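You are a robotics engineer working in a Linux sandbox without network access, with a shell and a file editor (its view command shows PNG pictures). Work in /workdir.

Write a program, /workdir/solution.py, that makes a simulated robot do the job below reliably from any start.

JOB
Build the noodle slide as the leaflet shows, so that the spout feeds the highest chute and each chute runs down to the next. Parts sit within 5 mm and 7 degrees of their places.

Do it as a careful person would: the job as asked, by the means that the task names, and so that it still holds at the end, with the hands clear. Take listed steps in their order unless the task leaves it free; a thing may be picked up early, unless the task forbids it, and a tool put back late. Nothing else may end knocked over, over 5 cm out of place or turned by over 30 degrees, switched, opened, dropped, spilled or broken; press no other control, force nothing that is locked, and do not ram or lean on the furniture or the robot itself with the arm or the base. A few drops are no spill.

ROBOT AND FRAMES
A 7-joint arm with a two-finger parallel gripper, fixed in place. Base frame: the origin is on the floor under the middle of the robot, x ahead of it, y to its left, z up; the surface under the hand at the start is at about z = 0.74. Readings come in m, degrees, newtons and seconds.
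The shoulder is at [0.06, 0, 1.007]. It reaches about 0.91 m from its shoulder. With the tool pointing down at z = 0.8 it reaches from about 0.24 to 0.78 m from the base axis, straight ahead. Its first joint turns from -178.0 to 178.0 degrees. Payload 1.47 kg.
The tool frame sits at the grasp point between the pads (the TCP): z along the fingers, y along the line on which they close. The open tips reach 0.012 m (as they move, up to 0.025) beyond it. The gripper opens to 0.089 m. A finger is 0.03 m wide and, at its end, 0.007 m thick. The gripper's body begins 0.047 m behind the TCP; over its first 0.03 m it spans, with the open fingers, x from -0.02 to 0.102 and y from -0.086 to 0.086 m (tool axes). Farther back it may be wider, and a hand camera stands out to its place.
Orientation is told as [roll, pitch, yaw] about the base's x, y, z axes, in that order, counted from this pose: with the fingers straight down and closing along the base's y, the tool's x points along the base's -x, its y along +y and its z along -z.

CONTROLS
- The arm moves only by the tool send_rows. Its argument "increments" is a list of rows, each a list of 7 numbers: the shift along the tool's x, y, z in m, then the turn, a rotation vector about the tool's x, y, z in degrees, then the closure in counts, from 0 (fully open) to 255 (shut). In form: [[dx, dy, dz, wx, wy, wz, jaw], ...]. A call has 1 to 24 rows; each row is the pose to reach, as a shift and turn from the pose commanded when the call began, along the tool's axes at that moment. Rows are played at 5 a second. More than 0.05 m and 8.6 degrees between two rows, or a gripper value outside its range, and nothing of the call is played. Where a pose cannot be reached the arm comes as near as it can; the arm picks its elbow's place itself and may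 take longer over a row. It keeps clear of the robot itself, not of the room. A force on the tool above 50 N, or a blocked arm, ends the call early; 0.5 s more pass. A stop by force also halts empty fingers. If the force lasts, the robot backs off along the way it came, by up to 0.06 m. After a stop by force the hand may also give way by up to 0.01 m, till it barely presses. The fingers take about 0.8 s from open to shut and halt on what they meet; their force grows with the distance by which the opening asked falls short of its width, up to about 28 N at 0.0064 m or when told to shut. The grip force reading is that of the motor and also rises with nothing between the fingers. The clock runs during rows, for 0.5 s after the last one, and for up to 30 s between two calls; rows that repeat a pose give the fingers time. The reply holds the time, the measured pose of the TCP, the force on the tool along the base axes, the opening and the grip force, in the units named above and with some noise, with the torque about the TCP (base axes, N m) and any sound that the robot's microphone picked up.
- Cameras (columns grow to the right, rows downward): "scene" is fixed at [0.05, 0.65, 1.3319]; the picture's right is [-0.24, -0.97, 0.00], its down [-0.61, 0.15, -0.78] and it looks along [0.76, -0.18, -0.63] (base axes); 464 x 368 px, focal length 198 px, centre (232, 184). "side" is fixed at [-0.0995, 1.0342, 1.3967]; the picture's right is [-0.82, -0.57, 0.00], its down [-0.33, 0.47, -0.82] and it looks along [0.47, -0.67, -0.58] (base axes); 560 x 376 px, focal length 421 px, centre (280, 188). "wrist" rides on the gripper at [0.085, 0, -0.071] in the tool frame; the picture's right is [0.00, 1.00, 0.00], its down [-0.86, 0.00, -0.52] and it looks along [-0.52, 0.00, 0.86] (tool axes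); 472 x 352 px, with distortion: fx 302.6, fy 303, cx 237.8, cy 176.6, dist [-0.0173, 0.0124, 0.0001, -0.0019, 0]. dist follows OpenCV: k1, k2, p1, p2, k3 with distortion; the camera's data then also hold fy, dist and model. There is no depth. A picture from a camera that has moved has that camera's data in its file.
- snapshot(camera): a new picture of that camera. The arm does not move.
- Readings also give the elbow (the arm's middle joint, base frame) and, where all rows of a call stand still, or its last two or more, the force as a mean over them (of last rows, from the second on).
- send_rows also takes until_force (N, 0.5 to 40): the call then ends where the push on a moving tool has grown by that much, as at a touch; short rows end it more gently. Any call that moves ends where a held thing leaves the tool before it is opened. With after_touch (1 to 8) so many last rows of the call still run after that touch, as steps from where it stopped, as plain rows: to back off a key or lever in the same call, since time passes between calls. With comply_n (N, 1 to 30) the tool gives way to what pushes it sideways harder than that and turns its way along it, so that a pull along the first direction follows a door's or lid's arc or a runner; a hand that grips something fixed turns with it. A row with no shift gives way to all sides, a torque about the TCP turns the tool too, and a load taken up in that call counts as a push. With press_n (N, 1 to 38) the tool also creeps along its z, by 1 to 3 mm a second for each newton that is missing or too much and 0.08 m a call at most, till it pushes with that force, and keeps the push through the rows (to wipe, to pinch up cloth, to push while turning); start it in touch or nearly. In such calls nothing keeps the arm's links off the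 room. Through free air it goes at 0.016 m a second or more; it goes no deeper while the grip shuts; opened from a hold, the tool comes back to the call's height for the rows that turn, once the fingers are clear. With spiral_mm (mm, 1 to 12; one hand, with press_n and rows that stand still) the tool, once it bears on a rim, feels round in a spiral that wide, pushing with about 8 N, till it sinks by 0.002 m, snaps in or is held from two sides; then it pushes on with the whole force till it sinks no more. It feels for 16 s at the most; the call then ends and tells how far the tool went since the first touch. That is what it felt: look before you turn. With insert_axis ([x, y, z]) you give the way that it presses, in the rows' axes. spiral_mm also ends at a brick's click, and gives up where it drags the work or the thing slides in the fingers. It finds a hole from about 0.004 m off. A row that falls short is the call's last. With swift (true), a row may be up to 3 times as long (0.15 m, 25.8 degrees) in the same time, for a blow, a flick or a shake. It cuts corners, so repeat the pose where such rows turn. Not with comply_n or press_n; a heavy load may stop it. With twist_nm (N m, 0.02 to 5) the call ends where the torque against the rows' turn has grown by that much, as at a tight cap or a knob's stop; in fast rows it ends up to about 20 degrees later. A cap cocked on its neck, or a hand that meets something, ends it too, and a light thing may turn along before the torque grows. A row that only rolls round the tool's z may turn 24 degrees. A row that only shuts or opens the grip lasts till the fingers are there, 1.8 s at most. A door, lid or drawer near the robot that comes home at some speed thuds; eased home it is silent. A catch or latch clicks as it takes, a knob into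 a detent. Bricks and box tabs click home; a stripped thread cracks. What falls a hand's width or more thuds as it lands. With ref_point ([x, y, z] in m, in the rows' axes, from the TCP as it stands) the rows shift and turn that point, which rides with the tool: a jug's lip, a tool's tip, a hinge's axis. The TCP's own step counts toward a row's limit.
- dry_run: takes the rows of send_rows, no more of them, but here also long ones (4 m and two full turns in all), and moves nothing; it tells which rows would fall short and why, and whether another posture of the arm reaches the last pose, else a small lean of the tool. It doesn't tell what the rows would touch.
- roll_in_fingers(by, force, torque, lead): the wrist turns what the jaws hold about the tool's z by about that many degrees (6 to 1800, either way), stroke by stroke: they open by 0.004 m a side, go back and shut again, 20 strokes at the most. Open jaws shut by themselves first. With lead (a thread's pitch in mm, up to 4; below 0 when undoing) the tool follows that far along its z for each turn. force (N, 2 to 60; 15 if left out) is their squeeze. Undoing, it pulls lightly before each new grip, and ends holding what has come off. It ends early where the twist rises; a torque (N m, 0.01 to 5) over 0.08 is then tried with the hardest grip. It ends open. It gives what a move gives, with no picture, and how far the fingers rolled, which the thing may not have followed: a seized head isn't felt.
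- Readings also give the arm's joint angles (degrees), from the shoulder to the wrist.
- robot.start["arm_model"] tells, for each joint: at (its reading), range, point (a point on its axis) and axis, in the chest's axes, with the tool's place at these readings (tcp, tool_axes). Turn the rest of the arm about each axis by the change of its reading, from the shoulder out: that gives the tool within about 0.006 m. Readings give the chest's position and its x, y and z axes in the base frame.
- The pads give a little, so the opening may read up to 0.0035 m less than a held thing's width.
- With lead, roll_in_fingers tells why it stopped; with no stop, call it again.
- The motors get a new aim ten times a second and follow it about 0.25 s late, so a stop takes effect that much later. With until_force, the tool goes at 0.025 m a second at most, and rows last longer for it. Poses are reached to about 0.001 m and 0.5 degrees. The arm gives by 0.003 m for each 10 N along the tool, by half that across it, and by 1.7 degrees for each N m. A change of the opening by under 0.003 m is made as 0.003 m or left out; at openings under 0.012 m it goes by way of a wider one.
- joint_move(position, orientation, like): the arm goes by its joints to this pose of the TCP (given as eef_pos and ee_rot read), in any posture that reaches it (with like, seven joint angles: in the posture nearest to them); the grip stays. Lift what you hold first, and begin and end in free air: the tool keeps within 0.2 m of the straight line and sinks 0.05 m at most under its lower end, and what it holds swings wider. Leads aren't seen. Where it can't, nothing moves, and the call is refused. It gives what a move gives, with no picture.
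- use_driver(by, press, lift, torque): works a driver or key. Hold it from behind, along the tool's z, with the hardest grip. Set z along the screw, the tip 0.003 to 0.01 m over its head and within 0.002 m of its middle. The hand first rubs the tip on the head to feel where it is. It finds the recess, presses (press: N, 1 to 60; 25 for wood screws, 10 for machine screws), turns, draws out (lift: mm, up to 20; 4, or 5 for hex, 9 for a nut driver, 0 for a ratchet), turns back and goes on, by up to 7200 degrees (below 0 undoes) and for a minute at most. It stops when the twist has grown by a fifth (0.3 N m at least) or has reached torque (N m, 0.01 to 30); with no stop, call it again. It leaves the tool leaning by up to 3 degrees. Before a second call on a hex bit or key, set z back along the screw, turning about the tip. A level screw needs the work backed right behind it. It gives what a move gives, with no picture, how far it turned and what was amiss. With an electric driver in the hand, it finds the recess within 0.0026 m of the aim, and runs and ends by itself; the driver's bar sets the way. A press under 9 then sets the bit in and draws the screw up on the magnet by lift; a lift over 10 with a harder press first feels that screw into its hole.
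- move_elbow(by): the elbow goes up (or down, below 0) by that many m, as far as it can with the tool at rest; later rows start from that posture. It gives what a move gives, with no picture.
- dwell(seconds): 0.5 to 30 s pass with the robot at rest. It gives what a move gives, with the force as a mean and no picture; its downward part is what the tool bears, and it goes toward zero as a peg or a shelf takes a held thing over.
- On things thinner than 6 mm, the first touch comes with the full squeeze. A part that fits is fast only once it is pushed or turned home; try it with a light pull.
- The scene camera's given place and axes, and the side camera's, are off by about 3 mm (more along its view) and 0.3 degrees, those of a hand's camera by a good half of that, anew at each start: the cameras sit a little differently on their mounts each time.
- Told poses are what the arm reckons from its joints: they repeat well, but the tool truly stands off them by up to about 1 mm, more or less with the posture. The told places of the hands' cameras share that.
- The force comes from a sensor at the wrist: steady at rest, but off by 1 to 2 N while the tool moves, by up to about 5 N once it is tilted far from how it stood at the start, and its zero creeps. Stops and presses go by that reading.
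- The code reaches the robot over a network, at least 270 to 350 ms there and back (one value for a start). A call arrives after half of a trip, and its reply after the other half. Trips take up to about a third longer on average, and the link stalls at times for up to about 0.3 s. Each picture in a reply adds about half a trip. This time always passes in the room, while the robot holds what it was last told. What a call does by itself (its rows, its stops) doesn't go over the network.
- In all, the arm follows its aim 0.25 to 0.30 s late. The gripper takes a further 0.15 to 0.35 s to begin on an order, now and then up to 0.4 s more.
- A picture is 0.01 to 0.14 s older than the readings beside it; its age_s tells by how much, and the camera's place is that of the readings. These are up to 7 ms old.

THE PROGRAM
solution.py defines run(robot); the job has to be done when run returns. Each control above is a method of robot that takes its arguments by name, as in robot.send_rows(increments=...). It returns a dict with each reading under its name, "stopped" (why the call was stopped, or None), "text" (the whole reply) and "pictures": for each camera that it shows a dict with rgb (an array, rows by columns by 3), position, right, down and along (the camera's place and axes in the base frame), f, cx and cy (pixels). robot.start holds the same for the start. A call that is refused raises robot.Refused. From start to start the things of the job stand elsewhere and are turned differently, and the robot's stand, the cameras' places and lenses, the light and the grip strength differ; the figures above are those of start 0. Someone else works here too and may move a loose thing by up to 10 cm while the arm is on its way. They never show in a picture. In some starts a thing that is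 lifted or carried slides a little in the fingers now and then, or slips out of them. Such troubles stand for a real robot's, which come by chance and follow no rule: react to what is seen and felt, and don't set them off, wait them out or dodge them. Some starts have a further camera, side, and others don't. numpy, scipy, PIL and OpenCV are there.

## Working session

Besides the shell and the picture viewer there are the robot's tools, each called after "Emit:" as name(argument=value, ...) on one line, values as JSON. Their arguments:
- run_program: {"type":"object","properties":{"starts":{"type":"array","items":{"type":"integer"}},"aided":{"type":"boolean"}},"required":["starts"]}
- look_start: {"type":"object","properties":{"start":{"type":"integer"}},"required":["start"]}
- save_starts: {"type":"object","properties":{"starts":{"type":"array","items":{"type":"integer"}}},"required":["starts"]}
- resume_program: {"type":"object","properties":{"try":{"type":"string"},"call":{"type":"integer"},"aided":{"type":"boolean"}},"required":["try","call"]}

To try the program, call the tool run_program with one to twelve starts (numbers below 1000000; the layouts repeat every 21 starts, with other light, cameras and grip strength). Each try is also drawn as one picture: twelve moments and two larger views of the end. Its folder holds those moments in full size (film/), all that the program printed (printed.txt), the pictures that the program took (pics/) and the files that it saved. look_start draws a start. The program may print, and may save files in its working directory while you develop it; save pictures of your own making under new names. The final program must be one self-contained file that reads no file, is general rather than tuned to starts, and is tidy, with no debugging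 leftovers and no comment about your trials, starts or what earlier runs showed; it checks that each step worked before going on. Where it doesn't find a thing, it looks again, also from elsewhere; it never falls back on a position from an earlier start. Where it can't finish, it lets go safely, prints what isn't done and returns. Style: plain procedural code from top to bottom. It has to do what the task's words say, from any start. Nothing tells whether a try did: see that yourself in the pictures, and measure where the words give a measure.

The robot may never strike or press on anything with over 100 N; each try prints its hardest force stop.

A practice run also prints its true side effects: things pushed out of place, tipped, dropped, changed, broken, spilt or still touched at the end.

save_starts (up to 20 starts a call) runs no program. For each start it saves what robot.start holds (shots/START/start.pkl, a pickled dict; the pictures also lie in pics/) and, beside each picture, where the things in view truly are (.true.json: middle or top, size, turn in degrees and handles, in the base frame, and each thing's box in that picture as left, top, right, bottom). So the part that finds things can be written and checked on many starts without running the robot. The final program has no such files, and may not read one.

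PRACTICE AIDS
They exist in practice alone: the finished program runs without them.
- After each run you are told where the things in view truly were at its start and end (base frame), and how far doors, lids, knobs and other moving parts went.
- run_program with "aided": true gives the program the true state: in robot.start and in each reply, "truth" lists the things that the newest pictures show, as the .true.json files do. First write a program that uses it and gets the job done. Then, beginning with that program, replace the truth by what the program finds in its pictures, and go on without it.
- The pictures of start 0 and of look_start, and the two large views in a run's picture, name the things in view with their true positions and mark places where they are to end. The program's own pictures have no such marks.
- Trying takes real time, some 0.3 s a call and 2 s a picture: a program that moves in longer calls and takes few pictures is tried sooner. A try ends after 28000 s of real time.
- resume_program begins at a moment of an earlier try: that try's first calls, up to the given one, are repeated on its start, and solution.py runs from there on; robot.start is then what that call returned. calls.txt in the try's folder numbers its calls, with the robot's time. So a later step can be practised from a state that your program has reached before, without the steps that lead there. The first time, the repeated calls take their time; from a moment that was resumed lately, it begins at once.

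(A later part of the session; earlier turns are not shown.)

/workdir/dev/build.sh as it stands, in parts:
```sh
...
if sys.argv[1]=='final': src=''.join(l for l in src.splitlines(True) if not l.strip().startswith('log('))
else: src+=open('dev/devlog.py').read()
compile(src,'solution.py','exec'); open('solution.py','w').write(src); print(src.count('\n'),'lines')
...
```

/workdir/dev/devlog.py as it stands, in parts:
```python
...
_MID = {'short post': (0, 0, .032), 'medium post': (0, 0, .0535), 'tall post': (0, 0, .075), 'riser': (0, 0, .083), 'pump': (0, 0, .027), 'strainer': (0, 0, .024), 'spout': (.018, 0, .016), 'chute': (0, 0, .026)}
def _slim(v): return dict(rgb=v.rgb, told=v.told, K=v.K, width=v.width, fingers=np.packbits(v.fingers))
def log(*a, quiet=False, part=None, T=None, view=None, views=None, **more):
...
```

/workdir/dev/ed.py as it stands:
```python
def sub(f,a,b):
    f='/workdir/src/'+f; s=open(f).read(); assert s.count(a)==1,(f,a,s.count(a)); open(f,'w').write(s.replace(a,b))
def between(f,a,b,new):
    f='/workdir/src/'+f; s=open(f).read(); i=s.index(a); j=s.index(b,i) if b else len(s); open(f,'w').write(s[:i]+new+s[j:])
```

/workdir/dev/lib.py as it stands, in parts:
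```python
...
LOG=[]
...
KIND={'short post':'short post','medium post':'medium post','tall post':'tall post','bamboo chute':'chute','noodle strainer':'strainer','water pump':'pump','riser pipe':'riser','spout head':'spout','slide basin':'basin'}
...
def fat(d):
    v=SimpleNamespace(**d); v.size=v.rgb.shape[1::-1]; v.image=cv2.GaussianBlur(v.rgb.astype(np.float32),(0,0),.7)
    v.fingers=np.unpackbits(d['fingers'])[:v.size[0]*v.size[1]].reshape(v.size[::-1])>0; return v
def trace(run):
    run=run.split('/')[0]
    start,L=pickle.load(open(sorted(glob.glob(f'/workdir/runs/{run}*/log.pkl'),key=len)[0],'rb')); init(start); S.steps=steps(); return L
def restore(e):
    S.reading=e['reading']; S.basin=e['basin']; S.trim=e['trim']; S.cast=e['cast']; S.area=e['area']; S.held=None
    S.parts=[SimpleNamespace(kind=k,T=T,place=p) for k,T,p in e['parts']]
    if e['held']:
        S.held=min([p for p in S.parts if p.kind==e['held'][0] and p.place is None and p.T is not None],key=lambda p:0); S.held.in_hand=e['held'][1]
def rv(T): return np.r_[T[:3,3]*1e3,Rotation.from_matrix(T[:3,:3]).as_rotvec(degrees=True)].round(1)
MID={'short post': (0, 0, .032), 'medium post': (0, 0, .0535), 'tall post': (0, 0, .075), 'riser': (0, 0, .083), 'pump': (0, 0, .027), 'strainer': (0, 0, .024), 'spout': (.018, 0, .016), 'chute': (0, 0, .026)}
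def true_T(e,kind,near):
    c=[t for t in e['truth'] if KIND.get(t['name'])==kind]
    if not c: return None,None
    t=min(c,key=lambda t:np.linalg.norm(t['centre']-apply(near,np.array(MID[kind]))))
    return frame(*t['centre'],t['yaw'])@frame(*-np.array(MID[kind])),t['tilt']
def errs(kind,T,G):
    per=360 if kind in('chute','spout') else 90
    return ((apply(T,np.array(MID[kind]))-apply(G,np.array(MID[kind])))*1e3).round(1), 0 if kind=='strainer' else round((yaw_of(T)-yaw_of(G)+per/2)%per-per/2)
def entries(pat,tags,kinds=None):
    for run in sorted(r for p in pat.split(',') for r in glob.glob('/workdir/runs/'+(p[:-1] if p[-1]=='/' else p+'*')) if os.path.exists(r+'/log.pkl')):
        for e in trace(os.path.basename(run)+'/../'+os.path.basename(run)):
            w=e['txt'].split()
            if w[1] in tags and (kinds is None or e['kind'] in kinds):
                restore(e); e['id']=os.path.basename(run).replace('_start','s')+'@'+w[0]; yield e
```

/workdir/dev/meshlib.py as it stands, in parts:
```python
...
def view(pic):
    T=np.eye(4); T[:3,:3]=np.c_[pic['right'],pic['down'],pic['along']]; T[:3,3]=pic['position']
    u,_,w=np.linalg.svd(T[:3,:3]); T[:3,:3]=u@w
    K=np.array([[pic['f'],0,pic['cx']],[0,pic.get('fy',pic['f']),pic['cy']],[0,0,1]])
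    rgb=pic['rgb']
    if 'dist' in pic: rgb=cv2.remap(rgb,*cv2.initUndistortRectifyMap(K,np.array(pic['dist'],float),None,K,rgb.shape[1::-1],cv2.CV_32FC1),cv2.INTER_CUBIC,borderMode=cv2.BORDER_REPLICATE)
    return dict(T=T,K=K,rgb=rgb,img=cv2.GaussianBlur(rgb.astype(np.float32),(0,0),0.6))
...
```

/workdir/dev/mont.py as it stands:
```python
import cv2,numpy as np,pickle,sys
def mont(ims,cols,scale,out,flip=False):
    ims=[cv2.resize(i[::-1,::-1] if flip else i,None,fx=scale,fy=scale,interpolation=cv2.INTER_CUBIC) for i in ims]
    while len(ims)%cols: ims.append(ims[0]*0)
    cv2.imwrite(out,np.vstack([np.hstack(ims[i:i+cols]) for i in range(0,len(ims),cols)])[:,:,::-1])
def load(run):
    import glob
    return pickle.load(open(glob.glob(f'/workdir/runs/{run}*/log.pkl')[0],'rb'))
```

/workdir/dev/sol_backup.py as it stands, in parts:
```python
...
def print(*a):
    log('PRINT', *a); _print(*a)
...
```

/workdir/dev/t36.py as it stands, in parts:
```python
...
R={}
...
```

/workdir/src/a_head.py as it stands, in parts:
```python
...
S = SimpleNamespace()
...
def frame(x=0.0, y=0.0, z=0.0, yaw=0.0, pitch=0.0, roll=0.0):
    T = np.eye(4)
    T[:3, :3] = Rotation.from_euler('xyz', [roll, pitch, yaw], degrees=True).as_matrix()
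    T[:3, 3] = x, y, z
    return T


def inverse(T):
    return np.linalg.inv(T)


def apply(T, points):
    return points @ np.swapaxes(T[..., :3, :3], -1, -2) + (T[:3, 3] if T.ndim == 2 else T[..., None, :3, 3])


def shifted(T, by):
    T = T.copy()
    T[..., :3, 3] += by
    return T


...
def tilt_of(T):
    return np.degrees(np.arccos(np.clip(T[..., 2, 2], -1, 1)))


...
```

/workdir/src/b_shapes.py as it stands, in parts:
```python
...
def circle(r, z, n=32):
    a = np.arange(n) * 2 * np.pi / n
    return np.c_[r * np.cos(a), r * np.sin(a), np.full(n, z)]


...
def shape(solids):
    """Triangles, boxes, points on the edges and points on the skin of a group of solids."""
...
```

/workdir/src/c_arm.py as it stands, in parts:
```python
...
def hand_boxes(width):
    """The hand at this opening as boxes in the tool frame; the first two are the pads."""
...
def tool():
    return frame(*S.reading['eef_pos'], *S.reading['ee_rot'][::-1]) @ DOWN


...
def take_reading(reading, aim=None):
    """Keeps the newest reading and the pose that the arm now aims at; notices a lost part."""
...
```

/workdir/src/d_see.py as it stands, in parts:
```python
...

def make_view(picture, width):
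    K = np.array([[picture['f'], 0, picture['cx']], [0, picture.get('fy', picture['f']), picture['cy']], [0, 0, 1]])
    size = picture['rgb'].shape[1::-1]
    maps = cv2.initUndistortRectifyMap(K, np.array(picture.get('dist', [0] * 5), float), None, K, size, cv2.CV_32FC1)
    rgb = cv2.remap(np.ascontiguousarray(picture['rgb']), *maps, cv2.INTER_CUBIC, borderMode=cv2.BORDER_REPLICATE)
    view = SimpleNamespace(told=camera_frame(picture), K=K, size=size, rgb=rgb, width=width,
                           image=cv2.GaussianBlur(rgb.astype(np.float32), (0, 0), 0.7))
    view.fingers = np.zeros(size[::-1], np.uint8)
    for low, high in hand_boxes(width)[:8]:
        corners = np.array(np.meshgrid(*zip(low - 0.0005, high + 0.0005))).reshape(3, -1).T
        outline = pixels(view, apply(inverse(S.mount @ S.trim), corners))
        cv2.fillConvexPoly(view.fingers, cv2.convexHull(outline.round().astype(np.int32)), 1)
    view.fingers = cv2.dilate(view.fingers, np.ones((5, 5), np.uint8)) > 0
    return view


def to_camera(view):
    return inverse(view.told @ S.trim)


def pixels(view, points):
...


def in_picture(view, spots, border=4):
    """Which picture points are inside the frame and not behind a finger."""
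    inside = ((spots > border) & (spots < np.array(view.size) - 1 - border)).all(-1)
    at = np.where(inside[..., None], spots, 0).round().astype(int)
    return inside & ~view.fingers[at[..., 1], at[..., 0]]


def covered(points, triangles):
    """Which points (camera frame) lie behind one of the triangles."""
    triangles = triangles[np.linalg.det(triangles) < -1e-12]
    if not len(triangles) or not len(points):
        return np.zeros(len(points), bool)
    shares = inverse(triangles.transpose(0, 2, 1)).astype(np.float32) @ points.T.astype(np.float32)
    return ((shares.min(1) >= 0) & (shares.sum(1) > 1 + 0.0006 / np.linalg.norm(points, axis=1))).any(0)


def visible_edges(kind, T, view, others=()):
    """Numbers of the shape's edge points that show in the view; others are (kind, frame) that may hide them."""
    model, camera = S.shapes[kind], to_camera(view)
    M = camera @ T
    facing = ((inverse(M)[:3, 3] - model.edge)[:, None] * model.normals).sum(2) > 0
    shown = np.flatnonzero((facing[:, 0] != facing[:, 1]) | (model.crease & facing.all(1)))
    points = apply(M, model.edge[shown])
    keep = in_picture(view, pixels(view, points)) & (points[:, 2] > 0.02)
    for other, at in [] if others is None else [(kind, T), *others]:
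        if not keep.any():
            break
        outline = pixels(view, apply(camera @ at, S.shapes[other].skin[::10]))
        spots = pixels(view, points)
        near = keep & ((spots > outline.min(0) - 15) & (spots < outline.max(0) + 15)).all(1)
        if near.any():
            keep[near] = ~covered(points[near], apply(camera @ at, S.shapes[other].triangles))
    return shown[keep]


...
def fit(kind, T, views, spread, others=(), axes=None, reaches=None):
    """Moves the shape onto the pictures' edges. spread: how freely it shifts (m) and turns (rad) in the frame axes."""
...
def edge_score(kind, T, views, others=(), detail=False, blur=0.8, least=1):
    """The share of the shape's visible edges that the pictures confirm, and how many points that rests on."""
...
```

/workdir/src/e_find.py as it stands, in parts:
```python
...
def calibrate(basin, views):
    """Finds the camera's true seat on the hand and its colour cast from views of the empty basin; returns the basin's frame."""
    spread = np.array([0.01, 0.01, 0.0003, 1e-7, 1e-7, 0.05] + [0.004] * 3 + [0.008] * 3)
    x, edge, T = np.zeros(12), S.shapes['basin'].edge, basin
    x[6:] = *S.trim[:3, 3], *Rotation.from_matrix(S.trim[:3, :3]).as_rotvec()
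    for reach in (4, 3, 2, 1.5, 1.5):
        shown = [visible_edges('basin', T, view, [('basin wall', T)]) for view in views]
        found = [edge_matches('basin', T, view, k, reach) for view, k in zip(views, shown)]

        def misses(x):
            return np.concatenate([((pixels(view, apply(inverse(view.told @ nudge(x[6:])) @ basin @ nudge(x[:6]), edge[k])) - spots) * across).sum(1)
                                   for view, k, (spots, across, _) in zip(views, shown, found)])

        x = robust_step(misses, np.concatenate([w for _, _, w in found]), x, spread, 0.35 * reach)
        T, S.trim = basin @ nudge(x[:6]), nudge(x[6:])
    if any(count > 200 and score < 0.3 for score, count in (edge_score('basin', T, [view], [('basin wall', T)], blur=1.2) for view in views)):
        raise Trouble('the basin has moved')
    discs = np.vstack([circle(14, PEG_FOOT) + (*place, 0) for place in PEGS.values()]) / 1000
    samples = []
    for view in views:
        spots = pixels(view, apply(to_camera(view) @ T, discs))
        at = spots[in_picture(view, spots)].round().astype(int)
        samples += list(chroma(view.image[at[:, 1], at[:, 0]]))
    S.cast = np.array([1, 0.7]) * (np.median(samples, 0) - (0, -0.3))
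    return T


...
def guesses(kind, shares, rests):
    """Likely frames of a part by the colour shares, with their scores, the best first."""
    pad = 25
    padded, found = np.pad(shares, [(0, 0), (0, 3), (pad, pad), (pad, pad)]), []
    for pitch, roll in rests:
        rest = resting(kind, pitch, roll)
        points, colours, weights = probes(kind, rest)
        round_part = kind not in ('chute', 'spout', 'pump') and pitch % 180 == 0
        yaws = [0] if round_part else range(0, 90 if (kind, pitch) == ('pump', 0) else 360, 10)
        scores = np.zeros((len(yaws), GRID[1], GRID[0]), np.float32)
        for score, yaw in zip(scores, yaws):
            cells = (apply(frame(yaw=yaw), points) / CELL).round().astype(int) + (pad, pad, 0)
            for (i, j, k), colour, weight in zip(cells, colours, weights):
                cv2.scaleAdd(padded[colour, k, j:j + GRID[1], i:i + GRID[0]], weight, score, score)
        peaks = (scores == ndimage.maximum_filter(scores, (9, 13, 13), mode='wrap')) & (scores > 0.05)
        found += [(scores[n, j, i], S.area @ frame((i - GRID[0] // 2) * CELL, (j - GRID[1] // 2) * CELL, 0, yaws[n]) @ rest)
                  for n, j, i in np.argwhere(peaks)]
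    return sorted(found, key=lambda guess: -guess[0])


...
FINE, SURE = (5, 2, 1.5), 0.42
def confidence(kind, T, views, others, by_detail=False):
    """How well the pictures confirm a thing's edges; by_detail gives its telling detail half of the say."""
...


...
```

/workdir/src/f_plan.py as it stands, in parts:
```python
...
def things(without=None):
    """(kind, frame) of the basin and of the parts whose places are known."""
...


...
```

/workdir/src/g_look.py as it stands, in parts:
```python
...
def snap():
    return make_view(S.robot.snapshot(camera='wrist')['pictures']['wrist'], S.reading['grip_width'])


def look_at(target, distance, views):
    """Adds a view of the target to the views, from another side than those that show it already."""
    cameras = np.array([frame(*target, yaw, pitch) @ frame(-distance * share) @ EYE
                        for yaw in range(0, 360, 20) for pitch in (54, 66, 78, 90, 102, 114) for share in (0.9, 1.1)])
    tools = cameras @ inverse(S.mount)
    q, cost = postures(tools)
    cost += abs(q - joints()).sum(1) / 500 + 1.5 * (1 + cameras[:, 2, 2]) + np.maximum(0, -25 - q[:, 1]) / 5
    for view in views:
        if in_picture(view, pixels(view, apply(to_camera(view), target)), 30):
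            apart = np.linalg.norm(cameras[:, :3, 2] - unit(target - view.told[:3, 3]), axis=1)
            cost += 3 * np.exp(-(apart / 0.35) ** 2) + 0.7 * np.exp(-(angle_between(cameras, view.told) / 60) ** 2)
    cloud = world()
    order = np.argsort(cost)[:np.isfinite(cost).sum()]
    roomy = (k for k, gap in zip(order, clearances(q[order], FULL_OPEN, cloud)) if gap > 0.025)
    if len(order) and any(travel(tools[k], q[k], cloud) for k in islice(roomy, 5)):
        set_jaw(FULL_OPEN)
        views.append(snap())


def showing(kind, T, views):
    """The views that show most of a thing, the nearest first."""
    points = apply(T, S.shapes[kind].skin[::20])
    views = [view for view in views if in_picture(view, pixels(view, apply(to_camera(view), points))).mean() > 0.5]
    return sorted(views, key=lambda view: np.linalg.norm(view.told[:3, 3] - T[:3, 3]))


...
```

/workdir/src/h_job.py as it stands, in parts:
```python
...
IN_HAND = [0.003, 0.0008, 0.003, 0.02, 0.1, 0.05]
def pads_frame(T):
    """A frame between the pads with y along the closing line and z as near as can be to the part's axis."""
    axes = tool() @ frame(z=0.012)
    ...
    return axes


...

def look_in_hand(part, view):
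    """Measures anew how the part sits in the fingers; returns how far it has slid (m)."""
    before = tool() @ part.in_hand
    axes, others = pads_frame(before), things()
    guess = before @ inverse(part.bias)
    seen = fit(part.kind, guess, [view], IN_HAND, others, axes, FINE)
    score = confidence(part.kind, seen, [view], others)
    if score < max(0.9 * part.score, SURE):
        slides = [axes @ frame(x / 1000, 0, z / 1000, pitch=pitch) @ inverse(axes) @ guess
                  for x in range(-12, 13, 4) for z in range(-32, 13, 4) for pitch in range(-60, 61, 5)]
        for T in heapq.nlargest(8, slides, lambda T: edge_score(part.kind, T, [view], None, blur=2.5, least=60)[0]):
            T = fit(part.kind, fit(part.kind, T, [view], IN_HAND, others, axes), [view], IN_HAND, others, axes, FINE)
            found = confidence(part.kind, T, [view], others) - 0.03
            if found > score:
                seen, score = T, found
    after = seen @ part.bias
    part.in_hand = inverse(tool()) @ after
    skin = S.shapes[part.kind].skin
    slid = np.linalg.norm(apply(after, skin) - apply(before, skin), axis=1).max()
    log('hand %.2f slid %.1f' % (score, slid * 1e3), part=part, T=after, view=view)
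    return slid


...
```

View /workdir/v/a.png

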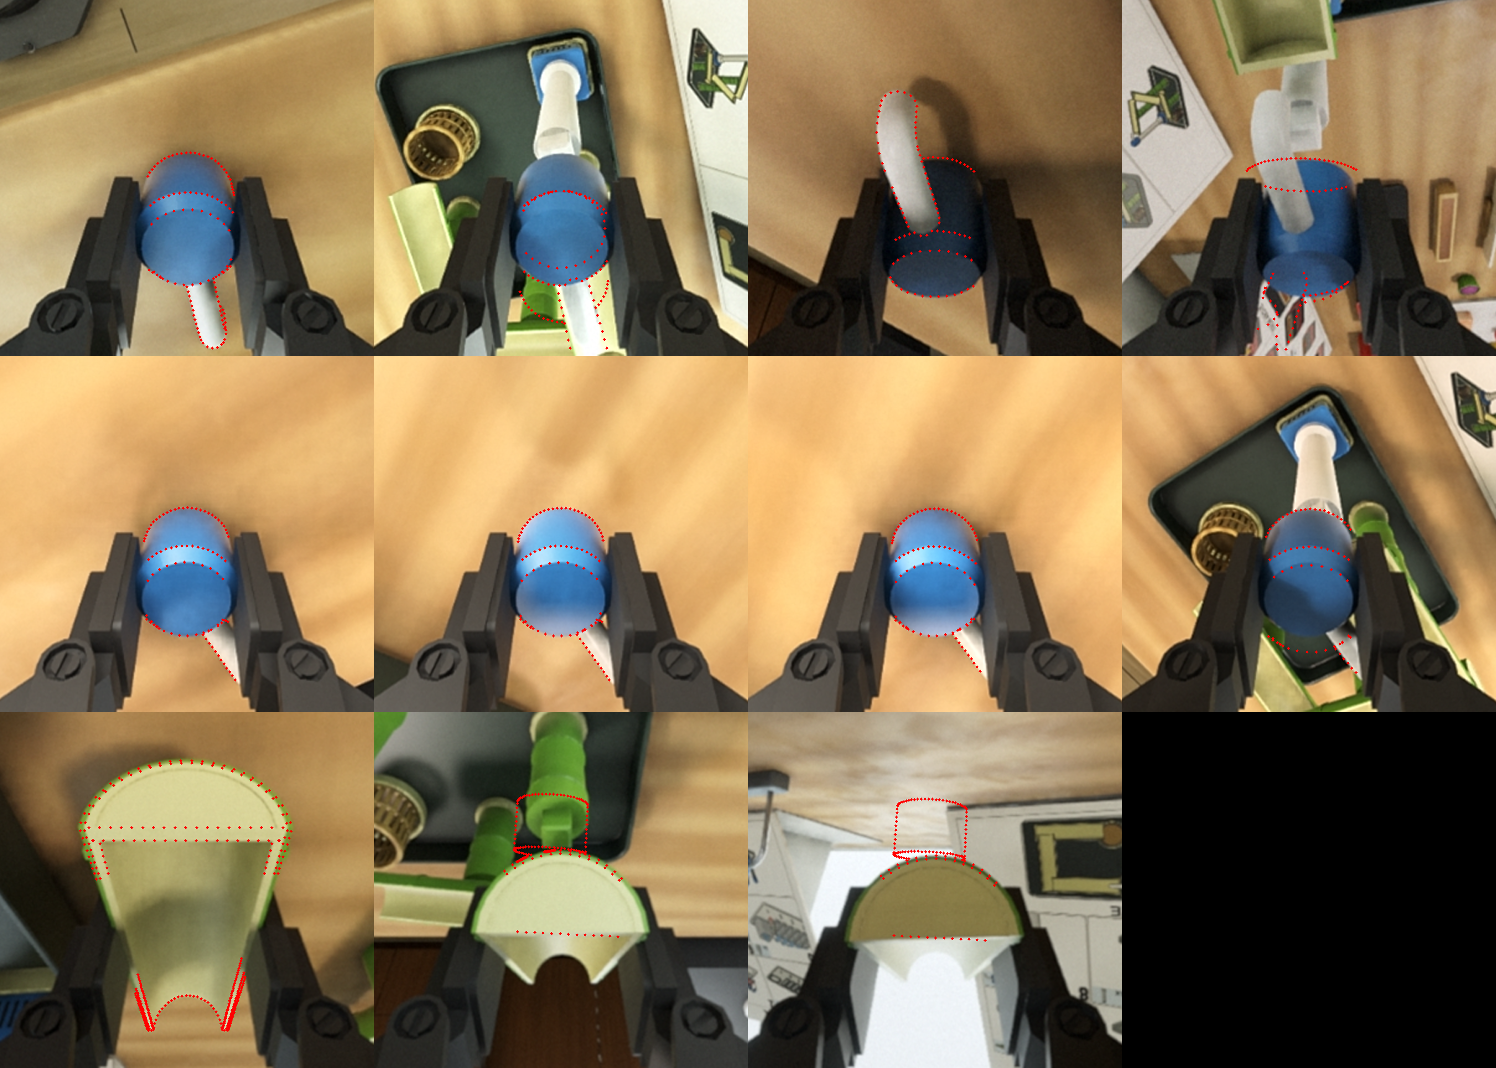

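```bash
cd /workdir/dev && cat > t38.py <<'E'
from lib import *
for e in entries('020_',['held','hand']):
    v=fat(e['view']); k=e['kind']
    d=rv(inverse(tool()@S.mount)@v.told)
    if 'held' in e['txt']: H=inverse(v.told)@e['T']; B=e['more']['bias']; h=e; continue
    if abs(d[:3]).max()>.5 or (k=='spout' and float(e['txt'].split()[4])>5):
        S.held=[p for p in S.parts if p.kind==k][0]
        T=v.told@H@inverse(B); U=tool()@S.mount@H@inverse(B)
        print(e['id'],k,e['txt'][5:25],d,'cam %.2f tool %.2f noocc %.2f'%(confidence(k,T,[v],things()),confidence(k,U,[v],things()),confidence(k,T,[v],[])),edge_score(k,T,[v],things())[1],'fit %.2f'%confidence(k,fit(k,U,[v],IN_HAND,things(),pads_frame(U),FINE),[v],things()))
E
python t38.py | head -30
```

```text
020s21@117 strainer hand 0.48 slid 0.7 e [ 3.  -0.   0.2 -0.2 -0.1 -0.2] cam 0.48 tool 0.32 noocc 0.48 363 fit 0.36
020s21@133 strainer hand 0.59 slid 0.7 e [ 2.8  0.1 -0.3 -0.2 -0.1 -0.2] cam 0.58 tool 0.37 noocc 0.55 303 fit 0.40
020s21@196 short post hand 0.45 slid 1.5 e [ 2.8 -0.4  0.  -0.2 -0.1 -0.1] cam 0.46 tool 0.18 noocc 0.46 146 fit 0.22
020s21@211 short post hand 0.52 slid 1.1 e [ 2.7 -0.2  0.1 -0.2 -0.1 -0.1] cam 0.48 tool 0.20 noocc 0.49 118 fit 0.24
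020s21@241 medium post hand 0.55 slid 1.9 e [-0.2  0.7  0.3  0.  -0.1 -0.1] cam 0.55 tool 0.27 noocc 0.55 204 fit 0.56
020s21@273 tall post hand 0.54 slid 0.4 e [ 0.5  0.9  0.3 -0.  -0.1 -0. ] cam 0.53 tool 0.33 noocc 0.53 279 fit 0.53
020s21@285 tall post hand 0.58 slid 0.2 e [ 0.4  0.6  0.5 -0.1 -0.1 -0.1] cam 0.56 tool 0.37 noocc 0.57 257 fit 0.58
020s21@318 chute hand 0.49 slid 3.0 e [ 1.6  0.6  1.7 -0.1 -0.2 -0. ] cam 0.29 tool 0.24 noocc 0.29 437 fit 0.51
020s21@341 chute hand 0.53 slid 1.6 e [ 1.5  1.   0.7 -0.  -0.1 -0.1] cam 0.30 tool 0.23 noocc 0.30 437 fit 0.50
020s21@382 chute hand 0.56 slid 85.6  [ 2.9 -0.6  0.6 -0.2 -0.  -0.1] cam 0.09 tool 0.11 noocc 0.09 395 fit 0.14
020s21@401 chute hand 0.53 slid 4.4 e [-0.7  0.3  1.4  0.   0.1  0. ] cam 0.13 tool 0.12 noocc 0.13 395 fit 0.14
020s21@417 chute hand 0.64 slid 4.8 e [ 0.1  0.1  1.6 -0.   0.   0. ] cam 0.13 tool 0.12 noocc 0.13 395 fit 0.15
020s21@419 chute hand 0.62 slid 6.3 e [ 0.1  0.   1.3  0.  -0.   0. ] cam 0.16 tool 0.15 noocc 0.16 395 fit 0.17
020s21@495 chute hand 0.55 slid 3.2 e [ 2.9 -0.6  0.3 -0.2 -0.1 -0.1] cam 0.47 tool 0.38 noocc 0.47 420 fit 0.40
020s21@511 chute hand 0.55 slid 1.3 e [ 2.8 -0.5 -0.5 -0.2 -0.2 -0.1] cam 0.43 tool 0.39 noocc 0.43 413 fit 0.41
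020s21@542 chute hand 0.62 slid 5.5 e [ 0.8  0.5  0.6 -0.3 -0.2 -0. ] cam 0.15 tool 0.29 noocc 0.15 387 fit 0.33
020s21@556 chute hand 0.64 slid 0.8 e [ 0.9  0.2  0.1 -0.3 -0.2 -0.2] cam 0.16 tool 0.31 noocc 0.16 387 fit 0.38
020s21@621 chute hand 0.57 slid 3.3 e [ 1.3 -2.  -0.6 -0.1  0.   0. ] cam 0.53 tool 0.10 noocc 0.53 366 fit 0.45
020s21@635 chute hand 0.63 slid 0.9 e [ 1.4 -1.6 -1.2 -0.1  0.   0. ] cam 0.56 tool 0.10 noocc 0.56 366 fit 0.44
020s21@668 riser hand 0.57 slid 1.6 e [ 2.1  0.9  0.7 -0.1 -0.1 -0.1] cam 0.57 tool 0.24 noocc 0.57 261 fit 0.58
020s21@673 riser hand 0.62 slid 0.8 e [ 1.8  0.8  0.1 -0.  -0.2 -0.1] cam 0.61 tool 0.26 noocc 0.61 261 fit 0.61
020s21@705 spout hand 0.64 slid 3.7 e [ 2.2  0.9 -1.1 -0.  -0.1 -0.1] cam 0.34 tool 0.21 noocc 0.34 98 fit 0.61
020s21@713 spout hand 0.67 slid 1.7 e [ 2.2  0.5 -0.1 -0.  -0.2 -0.1] cam 0.35 tool 0.22 noocc 0.35 98 fit 0.62
020s23@122 strainer hand 0.47 slid 18.2  [ 3.1  1.6  1.4 -0.   0.1  0.1] cam 0.54 tool 0.31 noocc 0.54 375 fit 0.40
020s23@136 strainer hand 0.51 slid 2.2 e [ 3.8  2.3  0.5  0.4 -0.1  0. ] cam 0.58 tool 0.32 noocc 0.58 375 fit 0.39
020s23@153 strainer hand 0.56 slid 16.0  [3.  1.7 0.7 0.1 0.1 0.1] cam 0.56 tool 0.35 noocc 0.56 375 fit 0.40
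020s23@170 strainer hand 0.58 slid 0.4 e [2.8 2.1 1.  0.1 0.1 0.1] cam 0.51 tool 0.32 noocc 0.51 375 fit 0.41
020s23@182 strainer hand 0.61 slid 0.7 e [2.8 1.8 1.1 0.  0.  0.1] cam 0.60 tool 0.33 noocc 0.59 365 fit 0.40
020s23@207 pump hand 0.75 slid 2.0 e [ 1.5  3.4  2.  -0.  -0.   0.1] cam 0.73 tool 0.23 noocc 0.73 173 fit 0.54
020s23@212 pump hand 0.74 slid 1.2 e [ 1.   2.8  1.7 -0.   0.1  0. ] cam 0.70 tool 0.29 noocc 0.68 146 fit 0.49Traceback (most recent call last):
  File "/workdir/dev/t38.py", line 9, in <module>
    print(e['id'],k,e['txt'][5:25],d,'cam %.2f tool %.2f noocc %.2f'%(confidence(k,T,[v],things()),confidence(k,U,[v],things()),confidence(k,T,[v],[])),edge_score(k,T,[v],things())[1],'fit %.2f'%confidence(k,fit(k,U,[v],IN_HAND,things(),pads_frame(U),FINE),[v],things()))
    ~~~~~^^^^^^^^^^^^^^^^^^^^^^^^^^^^^^^^^^^^^^^^^^^^^^^^^^^^^^^^^^^^^^^^^^^^^^^^^^^^^^^^^^^^^^^^^^^^^^^^^^^^^^^^^^^^^^^^^^^^^^^^^^^^^^^^^^^^^^^^^^^^^^^^^^^^^^^^^^^^^^^^^^^^^^^^^^^^^^^^^^^^^^^^^^^^^^^^^^^^^^^^^^^^^^^^^^^^^^^^^^^^^^^^^^^^^^^^^^^^^^^^^^^^^^^^^^^^^^^^^^^^^^
BrokenPipeError: [Errno 32] Broken pipe
```

```bash
cd /workdir/dev && cat > t39.py <<'E'
from lib import *
for run in ['020_start%d/'%s for s in (21,23,26,28,29,37)]:
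    A,b,Rs,Ts=[],[],[],[]
    for e in entries(run,['near','held','hand','put']):
        t=tool(); c=e['view']['told']; A.append(np.c_[t[:3,:3],np.eye(3)]); b.append(c[:3,3]-t[:3,3]); Rs.append(Rotation.from_matrix((inverse(t)@c)[:3,:3]@S.mount[:3,:3].T).as_rotvec(degrees=True))
    A,b,Rs=np.vstack(A),np.concatenate(b),np.concatenate(Rs)
    x=np.linalg.lstsq(A,b,rcond=None)[0]; x0=np.linalg.lstsq(A[:,:3],b,rcond=None)[0]
    At=np.vstack([np.c_[np.eye(3),a[:,:3].T] for a in A.reshape(-1,3,6)]); y=np.linalg.lstsq(At,Rs,rcond=None)[0]
    print(run,(x*1e3).round(1),'res %.2f (rigid %.2f)'%(np.std(A@x-b)*1e3,np.std(A[:,:3]@x0-b)*1e3),y.round(2),'res %.2f/%.2f'%(np.std(At@y-Rs),np.std(Rs)),'mount',(S.mount[:3,3]*1e3).round(1),'trim',rv(S.trim))
E
python t39.py
```

```text
020_start21/ [ 85.1   0.  -70.4   0.1  -1.6   1.1] res 0.24 (rigid 0.80) [ 0.09 -0.1   0.11  0.05  0.08  0.14] res 0.04/0.12 mount [ 84.7  -1.3 -71.6] trim [ 0.5  0.1 -0.  -0.2  0.   0. ]
020_start23/ [ 85.    0.  -70.3  -1.4  -1.1   1.6] res 0.27 (rigid 0.68) [-0.02  0.05  0.03 -0.06  0.01 -0.01] res 0.04/0.07 mount [ 86.7  -1.4 -71.8] trim [ 0.7 -0.6  2.4 -0.1  0.1 -0.2]
020_start26/ [ 85.   -0.  -70.6  -1.2  -1.5   1.2] res 0.23 (rigid 0.72) [ 0.02  0.05 -0.01 -0.01 -0.05  0.01] res 0.04/0.06 mount [ 86.3  -1.3 -72. ] trim [-0.5  0.3 -1.1 -0.2  0.   0.2]
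020_start28/ [ 85.    0.  -70.9  -1.5   1.    0.9] res 0.26 (rigid 1.00) [-0.07  0.03 -0.04 -0.07  0.   -0.02] res 0.03/0.07 mount [ 86.6   1.2 -71.8] trim [ 0.9 -1.4 -1.5 -0.2 -0.  -0.1]
020_start29/ [ 85.1   0.1 -70.3  -1.1   1.2   1.4] res 0.23 (rigid 0.72) [ 0.1  -0.07 -0.09  0.06  0.03 -0.11] res 0.03/0.10 mount [ 86.3   1.1 -71.5] trim [-0.1  0.5 -2.5  0.   0.1  0.1]
020_start37/ [ 85.    0.1 -70.5  -1.6   0.3   1.2] res 0.22 (rigid 0.80) [ 0.01  0.04  0.02  0.01  0.01 -0.04] res 0.04/0.04 mount [ 86.6   0.1 -71.9] trim [ 0.9 -0.9 -1.9 -0.1  0.   0. ]
```

```bash
cd /workdir/dev && cat > t39.py <<'E'
from lib import *
RES={}
for run in ['020_start%d/'%s for s in (21,23,26,28,29,32,34,35,37)]:
    A,b,tags,E,F=[],[],[],[],[]
    for e in entries(run,['near','held','hand','put']):
        t=tool(); c=e['view']['told']; A.append(np.c_[t[:3,:3],np.eye(3)]); b.append(c[:3,3]-t[:3,3]); tags.append(e['txt'].split()[1])
        if tags[-1]=='near' and e['T'] is not None:
            G,_=true_T(e,e['kind'],e['T'])
            if G is not None: E.append(errs(e['kind'],e['T'],G)[0])
    A,b=np.vstack(A),np.concatenate(b)
    x=np.linalg.lstsq(A,b,rcond=None)[0]
    for tg,r in zip(tags,(A@x-b).reshape(-1,3)*1e3): RES.setdefault(tg,[]).append(r)
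    print(run,(x[3:]*1e3).round(1),np.median(E,0),np.std(E,0).round(1))
for k,r in RES.items(): print(k,np.mean(r,0).round(2),np.std(r,0).round(2),np.abs(r).max().round(2))
E
python t39.py
```

```text
020_start21/ [ 0.1 -1.6  1.1] [ 0.2  -0.75  0.  ] [0.6 0.6 0.1]
020_start23/ [-1.4 -1.1  1.6] [-1.6 -1.5  0. ] [0.5 0.7 0.2]
020_start26/ [-1.2 -1.5  1.2] [-1.4 -2.3  0. ] [0.5 0.3 0.1]
020_start28/ [-1.5  1.   0.9] [-1.65  1.05  0.  ] [0.5 0.7 0.2]
020_start29/ [-1.1  1.2  1.4] [-1.5  0.7  0. ] [0.7 0.4 0.2]
020_start32/ [-1.  -0.9  0.9] [-0.2 -2.   0. ] [0.4 0.8 0.1]
020_start34/ [ 1.3 -0.9  1.1] [ 1.45 -0.4   0.  ] [0.2 0.3 0.2]
020_start35/ [-0.2 -1.5  0.8] [ 0.4 -1.5  0. ] [0.8 1.6 0.1]
020_start37/ [-1.6  0.3  1.2] [-1.75  0.65  0.  ] [0.5 0.7 0.1]
near [ 0.02 -0.01 -0.02] [0.23 0.23 0.25] 1.05
held [ 0.01 -0.   -0.06] [0.18 0.16 0.15] 0.51
hand [ 0.    0.02 -0.  ] [0.27 0.27 0.29] 1.8
put [-0.03 -0.03  0.09] [0.19 0.18 0.24] 1.0
```

```bash
cd /workdir/dev
cat > t40.py <<'E'
from lib import *
for e in entries('017_,018_,019_,020_',['held','hand']):
    k=e['kind']; c=[t for t in e['truth'] if KIND.get(t['name'])==k]
    if not c: continue
    t=min(c,key=lambda t:np.linalg.norm(t['centre']-tool()[:3,3])); P=apply(inverse(tool()),np.array(t['centre']))
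    if 'held' in e['txt']: P0=P; up=tool()[2,:3]; w0=S.reading['grip_width']; last=(P,0); continue
    exp=np.degrees(np.arccos(np.clip(up@tool()[2,:3],-1,1)))
    if np.linalg.norm(P-last[0])>.004 or abs(abs(exp-t['tilt'])-last[1])>5: print(e['id'],k,((P-P0)*1e3).round(),'tilt',t['tilt'],'exp %.0f'%exp,'down',(-up).round(1),'at',(P0*1e3).round(),'dw %.1f'%((S.reading['grip_width']-w0)*1e3),e['txt'].split('hand')[1][:16])
    last=(P,abs(exp-t['tilt']))
E
python t40.py
```

```text
017s0@474 chute [-0.  1.  0.] tilt 9 exp 4 down [0.  0.7 0.7] at [41. 10.  6.] dw 0.0  0.41 slid 3.4 e
017s1@129 pump [ 0. -1.  5.] tilt 1 exp 0 down [-0. -0.  1.] at [ 1.  0. 41.] dw 0.0  0.82 slid 6.4 e
019s24@105 strainer [ 1.  1. 15.] tilt 3 exp 3 down [-0.  0.  1.] at [ 1. -0. 17.] dw 0.0  0.45 slid 26.3 
019s24@197 pump [4. 0. 6.] tilt 4 exp 0 down [ 0.3 -0.   0.9] at [ 8. -0. 44.] dw 0.0  0.66 slid 9.1 e
019s24@335 chute [-0.  3. -1.] tilt 6 exp 0 down [-0.1  0.   1. ] at [-1. -0. 27.] dw 0.0  0.55 slid 2.9 e
019s24@574 riser [-2. -0.  8.] tilt 1 exp 0 down [-0.2 -0.   1. ] at [-9.  0. 63.] dw 0.0  0.59 slid 8.1 e
019s33@555 riser [0. 0. 4.] tilt 1 exp 0 down [-0.2 -0.   1. ] at [-11.  -0.  63.] dw 0.0  0.63 slid 3.0 e
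019s36@145 pump [ 3. -1.  4.] tilt 1 exp 0 down [0.3 0.  0.9] at [ 7.  0. 44.] dw 0.0  0.67 slid 6.8 e
019s36@527 spout [-3.  1.  3.] tilt 4 exp 0 down [-0.5 -0.   0.9] at [-14.   3.  19.] dw 0.0  0.74 slid 6.3 e
020s21@160 pump [-0.  0.  5.] tilt 1 exp 0 down [ 0.2 -0.   1. ] at [ 5. -1. 42.] dw 0.0  0.67 slid 3.8 e
020s21@382 chute [-13.   1.  17.] tilt 15 exp 0 down [ 0.2 -0.   1. ] at [-13.  -1.  33.] dw 0.4  0.56 slid 85.6 
020s21@556 chute [-0. -2. -1.] tilt 0 exp 10 down [-0.   0.7  0.7] at [57. 11. 23.] dw -0.4  0.64 slid 0.8 e
020s28@206 short post [0. 1. 7.] tilt 1 exp 1 down [-0. -0.  1.] at [ 2. -0. 12.] dw 0.0  0.55 slid 7.9 e
020s28@255 medium post [0. 1. 5.] tilt 0 exp 0 down [-0. -0.  1.] at [ 2. -0. 33.] dw 0.0  0.47 slid 2.4 e
020s29@126 strainer [ 3. -1. -4.] tilt 1 exp 0 down [0.2 0.  1. ] at [ 2.  0. 16.] dw -0.4  0.56 slid 6.3 e
020s29@432 riser [-0. -0.  4.] tilt 0 exp 1 down [-0.  0.  1.] at [-1.  1. 64.] dw 0.0  0.65 slid 4.2 e
```

```bash
cd /workdir/dev && python - <<'E'
from ed import *
between('d_see.py',"def make_view(","def to_camera(",'''def make_view(picture, hand, width):
    """The picture without distortion, with the camera's frame and the depth at which each pixel meets a finger."""
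    K = np.array([[picture['f'], 0, picture['cx']], [0, picture.get('fy', picture['f']), picture['cy']], [0, 0, 1]])
    size = picture['rgb'].shape[1::-1]
    maps = cv2.initUndistortRectifyMap(K, np.array(picture.get('dist', [0] * 5), float), None, K, size, cv2.CV_32FC1)
    rgb = cv2.remap(np.ascontiguousarray(picture['rgb']), *maps, cv2.INTER_CUBIC, borderMode=cv2.BORDER_REPLICATE)
    depth = finger_depth(K, size, width)
    return SimpleNamespace(told=hand @ S.mount, K=K, size=size, rgb=rgb, depth=depth, fingers=depth < 1,
                           image=cv2.GaussianBlur(rgb.astype(np.float32), (0, 0), 0.7))


def finger_depth(K, size, width):
    camera, depth = S.mount @ S.trim, np.ones(size[::-1], np.float32)
    rays = np.dstack([*np.meshgrid(*map(np.arange, size)), depth]) @ (camera[:3, :3] @ inverse(K)).T
    for low, high in hand_boxes(width)[:8]:
        a, b = (low - 0.0005 - camera[:3, 3]) / rays, (high + 0.0005 - camera[:3, 3]) / rays
        enter, leave = np.minimum(a, b).max(2), np.maximum(a, b).min(2)
        depth = np.where((enter < leave) & (enter > 0), np.minimum(depth, enter), depth)
    return ndimage.minimum_filter(depth, 5).astype(np.float32)


''')
between('d_see.py',"def in_picture(","def covered(",'''def in_picture(view, points, border=4):
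    """Which points (camera frame) are inside the picture and not behind a finger."""
    spots = pixels(view, points)
    inside = ((spots > border) & (spots < np.array(view.size) - 1 - border)).all(-1) & (points[..., 2] > 0.02)
    at = np.where(inside[..., None], spots, 0).round().astype(int)
    return inside & (~view.fingers[at[..., 1], at[..., 0]] | (points[..., 2] < view.depth[at[..., 1], at[..., 0]] + 0.002))


''')
sub('d_see.py',"    keep = in_picture(view, pixels(view, points)) & (points[:, 2] > 0.02)\n","    keep = in_picture(view, points)\n")
sub('e_find.py',"""        spots = pixels(view, apply(to_camera(view) @ T, discs))
        at = spots[in_picture(view, spots)].round().astype(int)
""","""        points = apply(to_camera(view) @ T, discs)
        at = pixels(view, points[in_picture(view, points)]).round().astype(int)
""")
sub('g_look.py',"in_picture(view, pixels(view, apply(to_camera(view), target)), 30)","in_picture(view, apply(to_camera(view), target), 30)")
sub('g_look.py',"in_picture(view, pixels(view, apply(to_camera(view), points)))","in_picture(view, apply(to_camera(view), points))")
sub('g_look.py',"    return make_view(S.robot.snapshot(camera='wrist')['pictures']['wrist'], S.reading['grip_width'])","""    take_reading(S.robot.dwell(seconds=0.5), S.aim)
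    return make_view(S.robot.snapshot(camera='wrist')['pictures']['wrist'], tool(), S.reading['grip_width'])""")
sub('e_find.py',"    pad = 25\n","    pad = 32\n")
s=open('devlog.py').read().replace("K=v.K, width=v.width, fingers=np.packbits(v.fingers))","K=v.K, depth=v.depth.astype(np.float16)[v.fingers], fingers=np.packbits(v.fingers))"); open('devlog.py','w').write(s)
s=open('lib.py').read().replace(".reshape(v.size[::-1])>0; return v",""".reshape(v.size[::-1])>0
    if 'depth' in d: v.depth=np.ones(v.size[::-1],np.float32); v.depth[v.fingers]=d['depth']
    else:
        m=S.mount; S.mount=nominal(); v.depth=finger_depth(v.K,v.size,v.width); v.fingers=v.depth<1; S.mount=m
    return v
def nominal():
    m=S.mount.copy(); m[:3,3]=.085,0,-.0705; return m
def rigid(e):
    v=fat(e['view'])
    if 'depth' not in e['view']: v.told=tool()@nominal()
    return v""")
open('lib.py','w').write(s)
E
cat > t41.py <<'E'
from lib import *
ims=[]
for pat,k,t0,t1 in(('020_start23/','spout',500,520),('020_start28/','tall post',0,300),('020_start21/','chute',358,380),('020_start21/','strainer',0,120),('020_start21/','pump',0,160)):
  for e in entries(pat,['held'],[k]):
    if t0<=float(e['txt'].split()[0])<=t1:
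        v=rigid(e); T=v.told@inverse(e['view']['told'])@e['T']
        im=cv2.resize(v.rgb,None,fx=2,fy=2,interpolation=cv2.INTER_CUBIC)
        sh=visible_edges(k,T,v); P=(pixels(v,apply(to_camera(v)@T,S.shapes[k].edge[sh]))+.5)*2-.5
        for q in P: cv2.circle(im,(int(round(q[0])),int(round(q[1]))),2,(255,0,0),-1)
        ims.append(im[180:704,250:700]); print(k,edge_score(k,T,[v]))
mont(ims,5,.7,'/workdir/v/a.png')
E
python t41.py
```

```text
spout (np.float64(0.6981830202219516), 142)
tall post (np.float64(0.5055427253302387), 294)
chute (np.float64(0.6218989290960126), 492)
strainer (np.float64(0.521902200705073), 485)
pump (np.float64(0.6755500810231823), 191)
```

View /workdir/v/a.png

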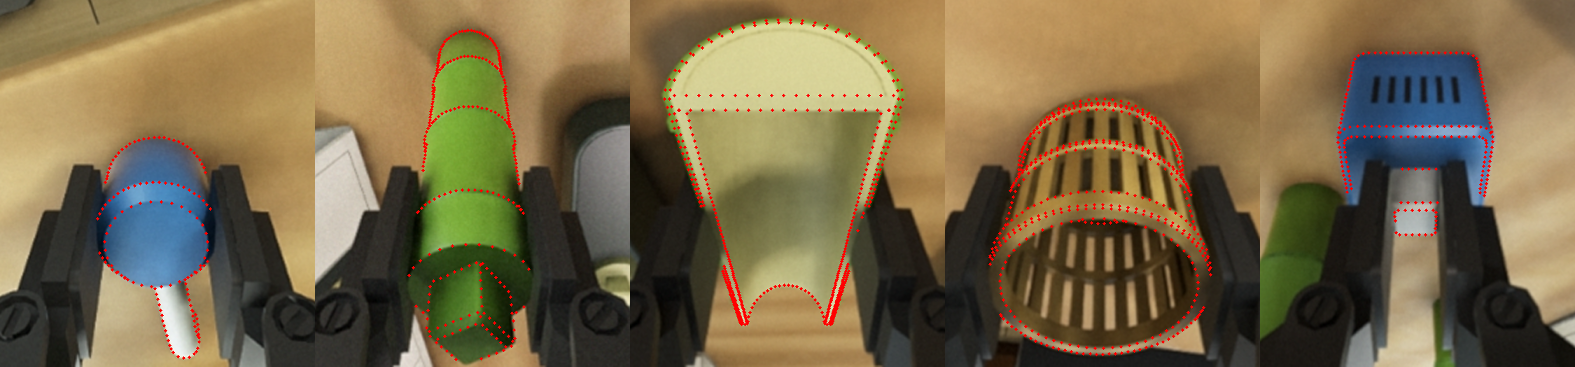

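```bash
cd /workdir/dev && python - <<'E'
from ed import *
between('h_job.py',"def look_in_hand(","    after = seen @ part.bias",'''def slides(kind, T, axes, view):
    """The frames, slid and pivoted from T between the pads, that lay most of the part's edges on edges in the picture."""
    model, camera = S.shapes[kind], to_camera(view)
    edges = cv2.Canny(view.image.astype(np.uint8), 14, 28, L2gradient=True) > 0
    gy, gx = np.gradient(view.image, axis=(0, 1))
    heading = np.arctan2(2 * (gx * gy).sum(2), (gx * gx - gy * gy).sum(2))
    near = np.array([np.exp(-0.5 * (ndimage.distance_transform_edt(~(edges & (np.cos(heading - k * np.pi / 6) > 0.8))) / 2.5) ** 2)
                     for k in range(12)])
    shifts, found = np.mgrid[-0.015:0.016:0.0015, 0:1, -0.006:0.005:0.0015].reshape(3, -1).T @ axes[:3, :3].T, []
    for pitch in range(-60, 61, 3):
        for z in (-0.024, -0.012, 0, 0.012):
            at = axes @ frame(z=z, pitch=pitch) @ inverse(axes) @ T
            shown = visible_edges(kind, at, view)[::2]
            points = apply(camera @ at, model.edge[shown])
            along = pixels(view, apply(camera @ at, model.edge[shown] + 1e-4 * model.along[shown])) - pixels(view, points)
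            sector = (np.arctan2(along[:, 0], -along[:, 1]) * 12 / np.pi).round().astype(int) % 12
            points = points + (shifts @ camera[:3, :3].T)[:, None]
            spots = np.clip(pixels(view, points).round().astype(int), 0, np.array(view.size) - 1)
            merit = ((near[sector, spots[..., 1], spots[..., 0]] - 0.4) * in_picture(view, points)).sum(1)
            found.append((merit.max(), shifted(at, shifts[merit.argmax()])))
    return [at for _, at in heapq.nlargest(8, found, lambda option: option[0])]


def evidence(kind, T, view, others):
    score, count = edge_score(kind, T, [view], others)
    return (score - 0.25) * np.sqrt(count)


def look_in_hand(part, view):
    """Measures anew how the part sits in the fingers; returns how far it has slid (m)."""
    before = tool() @ part.in_hand
    axes, others = pads_frame(before), things()
    guess = before @ inverse(part.bias)
    seen = fit(part.kind, guess, [view], IN_HAND, others, axes, FINE)
    if confidence(part.kind, seen, [view], others) < max(0.92 * part.score, 0.5):
        options = [seen] + [fit(part.kind, T, [view], IN_HAND, others, axes, (8, *FINE)) for T in slides(part.kind, guess, axes, view)]
        seen = max(options, key=lambda T: evidence(part.kind, T, view, others) + 0.4 * (T is options[0]))
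    score = confidence(part.kind, seen, [view], others)
''')
E
cat > t42.py <<'E'
from lib import *
rng=np.random.default_rng(1); R={}
for e in entries(sys.argv[1],['held','hand']):
    v=rigid(e); k=e['kind']
    if 'held' in e['txt']:
        T=v.told@inverse(e['view']['told'])@e['T']; ax=pads_frame(T); seen=fit(k,T,[v],IN_HAND,things()[:2],ax,FINE)
        H=inverse(tool())@seen; sc=confidence(k,seen,[v],things()[:2]); first=True; continue
    if not first: continue
    first=False
    part=min([p for p in S.parts if p.kind==k and p.place is None and p.T is not None],key=lambda p:0); S.held=part
    S.parts=[p for p in S.parts if p.kind!=k or p.place is not None]
    part.score,part.bias,part.in_hand=sc,np.eye(4),H
    t=time.time(); slid=look_in_hand(part,v); ref=tool()@part.in_hand; G,tilt=true_T(e,k,ref); d,y=errs(k,ref,G)
    if slid>.003 or np.linalg.norm(d)>3.5: print(e['id'],k,LOG[-1],d,'tilt %.0f/%d'%(tilt_of(ref),tilt))
    ax=pads_frame(ref); skin=S.shapes[k].skin
    for r in range(2):
        pit=rng.uniform(-30,30)*r; z=rng.uniform(3,20)
        part.in_hand=inverse(tool())@ax@inverse(frame(rng.uniform(-.005,.005),0,-z/1e3,pitch=pit))@inverse(ax)@ref
        t=time.time(); look_in_hand(part,v); err=np.linalg.norm(apply(tool()@part.in_hand,skin)-apply(ref,skin),axis=1).max()*1e3
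        R.setdefault(k,[]).append(err)
        if err>4: print('   bad',e['id'],k,'z %.0f p %.0f err %.0f'%(z,pit,err),LOG[-1],'was %.2f'%sc)
print({k:(len(r),np.percentile(r,[50,90]).round(1).tolist()) for k,r in R.items()},'%.1fs'%(time.time()-t))
E
export OMP_NUM_THREADS=1; (python t42.py 020_start21/,020_start23/,020_start28/ > /tmp/a.txt 2>&1 &  python t42.py 020_start37/,020_start29/,019_start27/ > /tmp/b.txt 2>&1; wait); cat /tmp/a.txt /tmp/b.txt
```

```text
020s21@160 pump hand 0.70 slid 4.0 [-0.1  0.5  0.6] tilt 1/1
020s21@382 chute hand 0.54 slid 34.3 [0.6 0.4 1.9] tilt 15/15
   bad 020s21@668 riser z 3 p -0 err 4 hand 0.57 slid 1.4 was 0.61
020s28@206 short post hand 0.58 slid 7.4 [-2.  -0.1 -2.3] tilt 1/1
020s28@255 medium post hand 0.58 slid 4.2 [ 0.9  1.1 -0.7] tilt 0/0
   bad 020s28@493 riser z 7 p 0 err 5 hand 0.58 slid 3.8 was 0.63
{'strainer': (6, [0.1, 1.1]), 'pump': (6, [0.2, 0.3]), 'short post': (6, [0.4, 2.3]), 'medium post': (6, [0.3, 0.5]), 'tall post': (6, [0.2, 0.6]), 'chute': (24, [0.1, 0.5]), 'riser': (6, [3.5, 4.9]), 'spout': (6, [0.2, 0.5])} 0.6s
019s27@107 strainer hand 0.51 slid 5.1 [ 0.5 -0.2  1.3] tilt 2/3
   bad 019s27@379 riser z 17 p -0 err 16 hand 0.51 slid 2.4 was 0.53
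020s29@126 strainer hand 0.56 slid 8.1 [ 0.6 -0.8  0.2] tilt 0/1
020s29@432 riser hand 0.67 slid 4.1 [-0.3 -0.7 -0.4] tilt 0/0
{'strainer': (6, [0.2, 1.3]), 'pump': (6, [0.2, 0.3]), 'short post': (6, [0.4, 0.5]), 'medium post': (6, [0.2, 3.4]), 'tall post': (6, [0.2, 0.3]), 'chute': (20, [0.1, 0.2]), 'riser': (6, [0.6, 8.6]), 'spout': (8, [0.2, 0.7])} 0.7s
```

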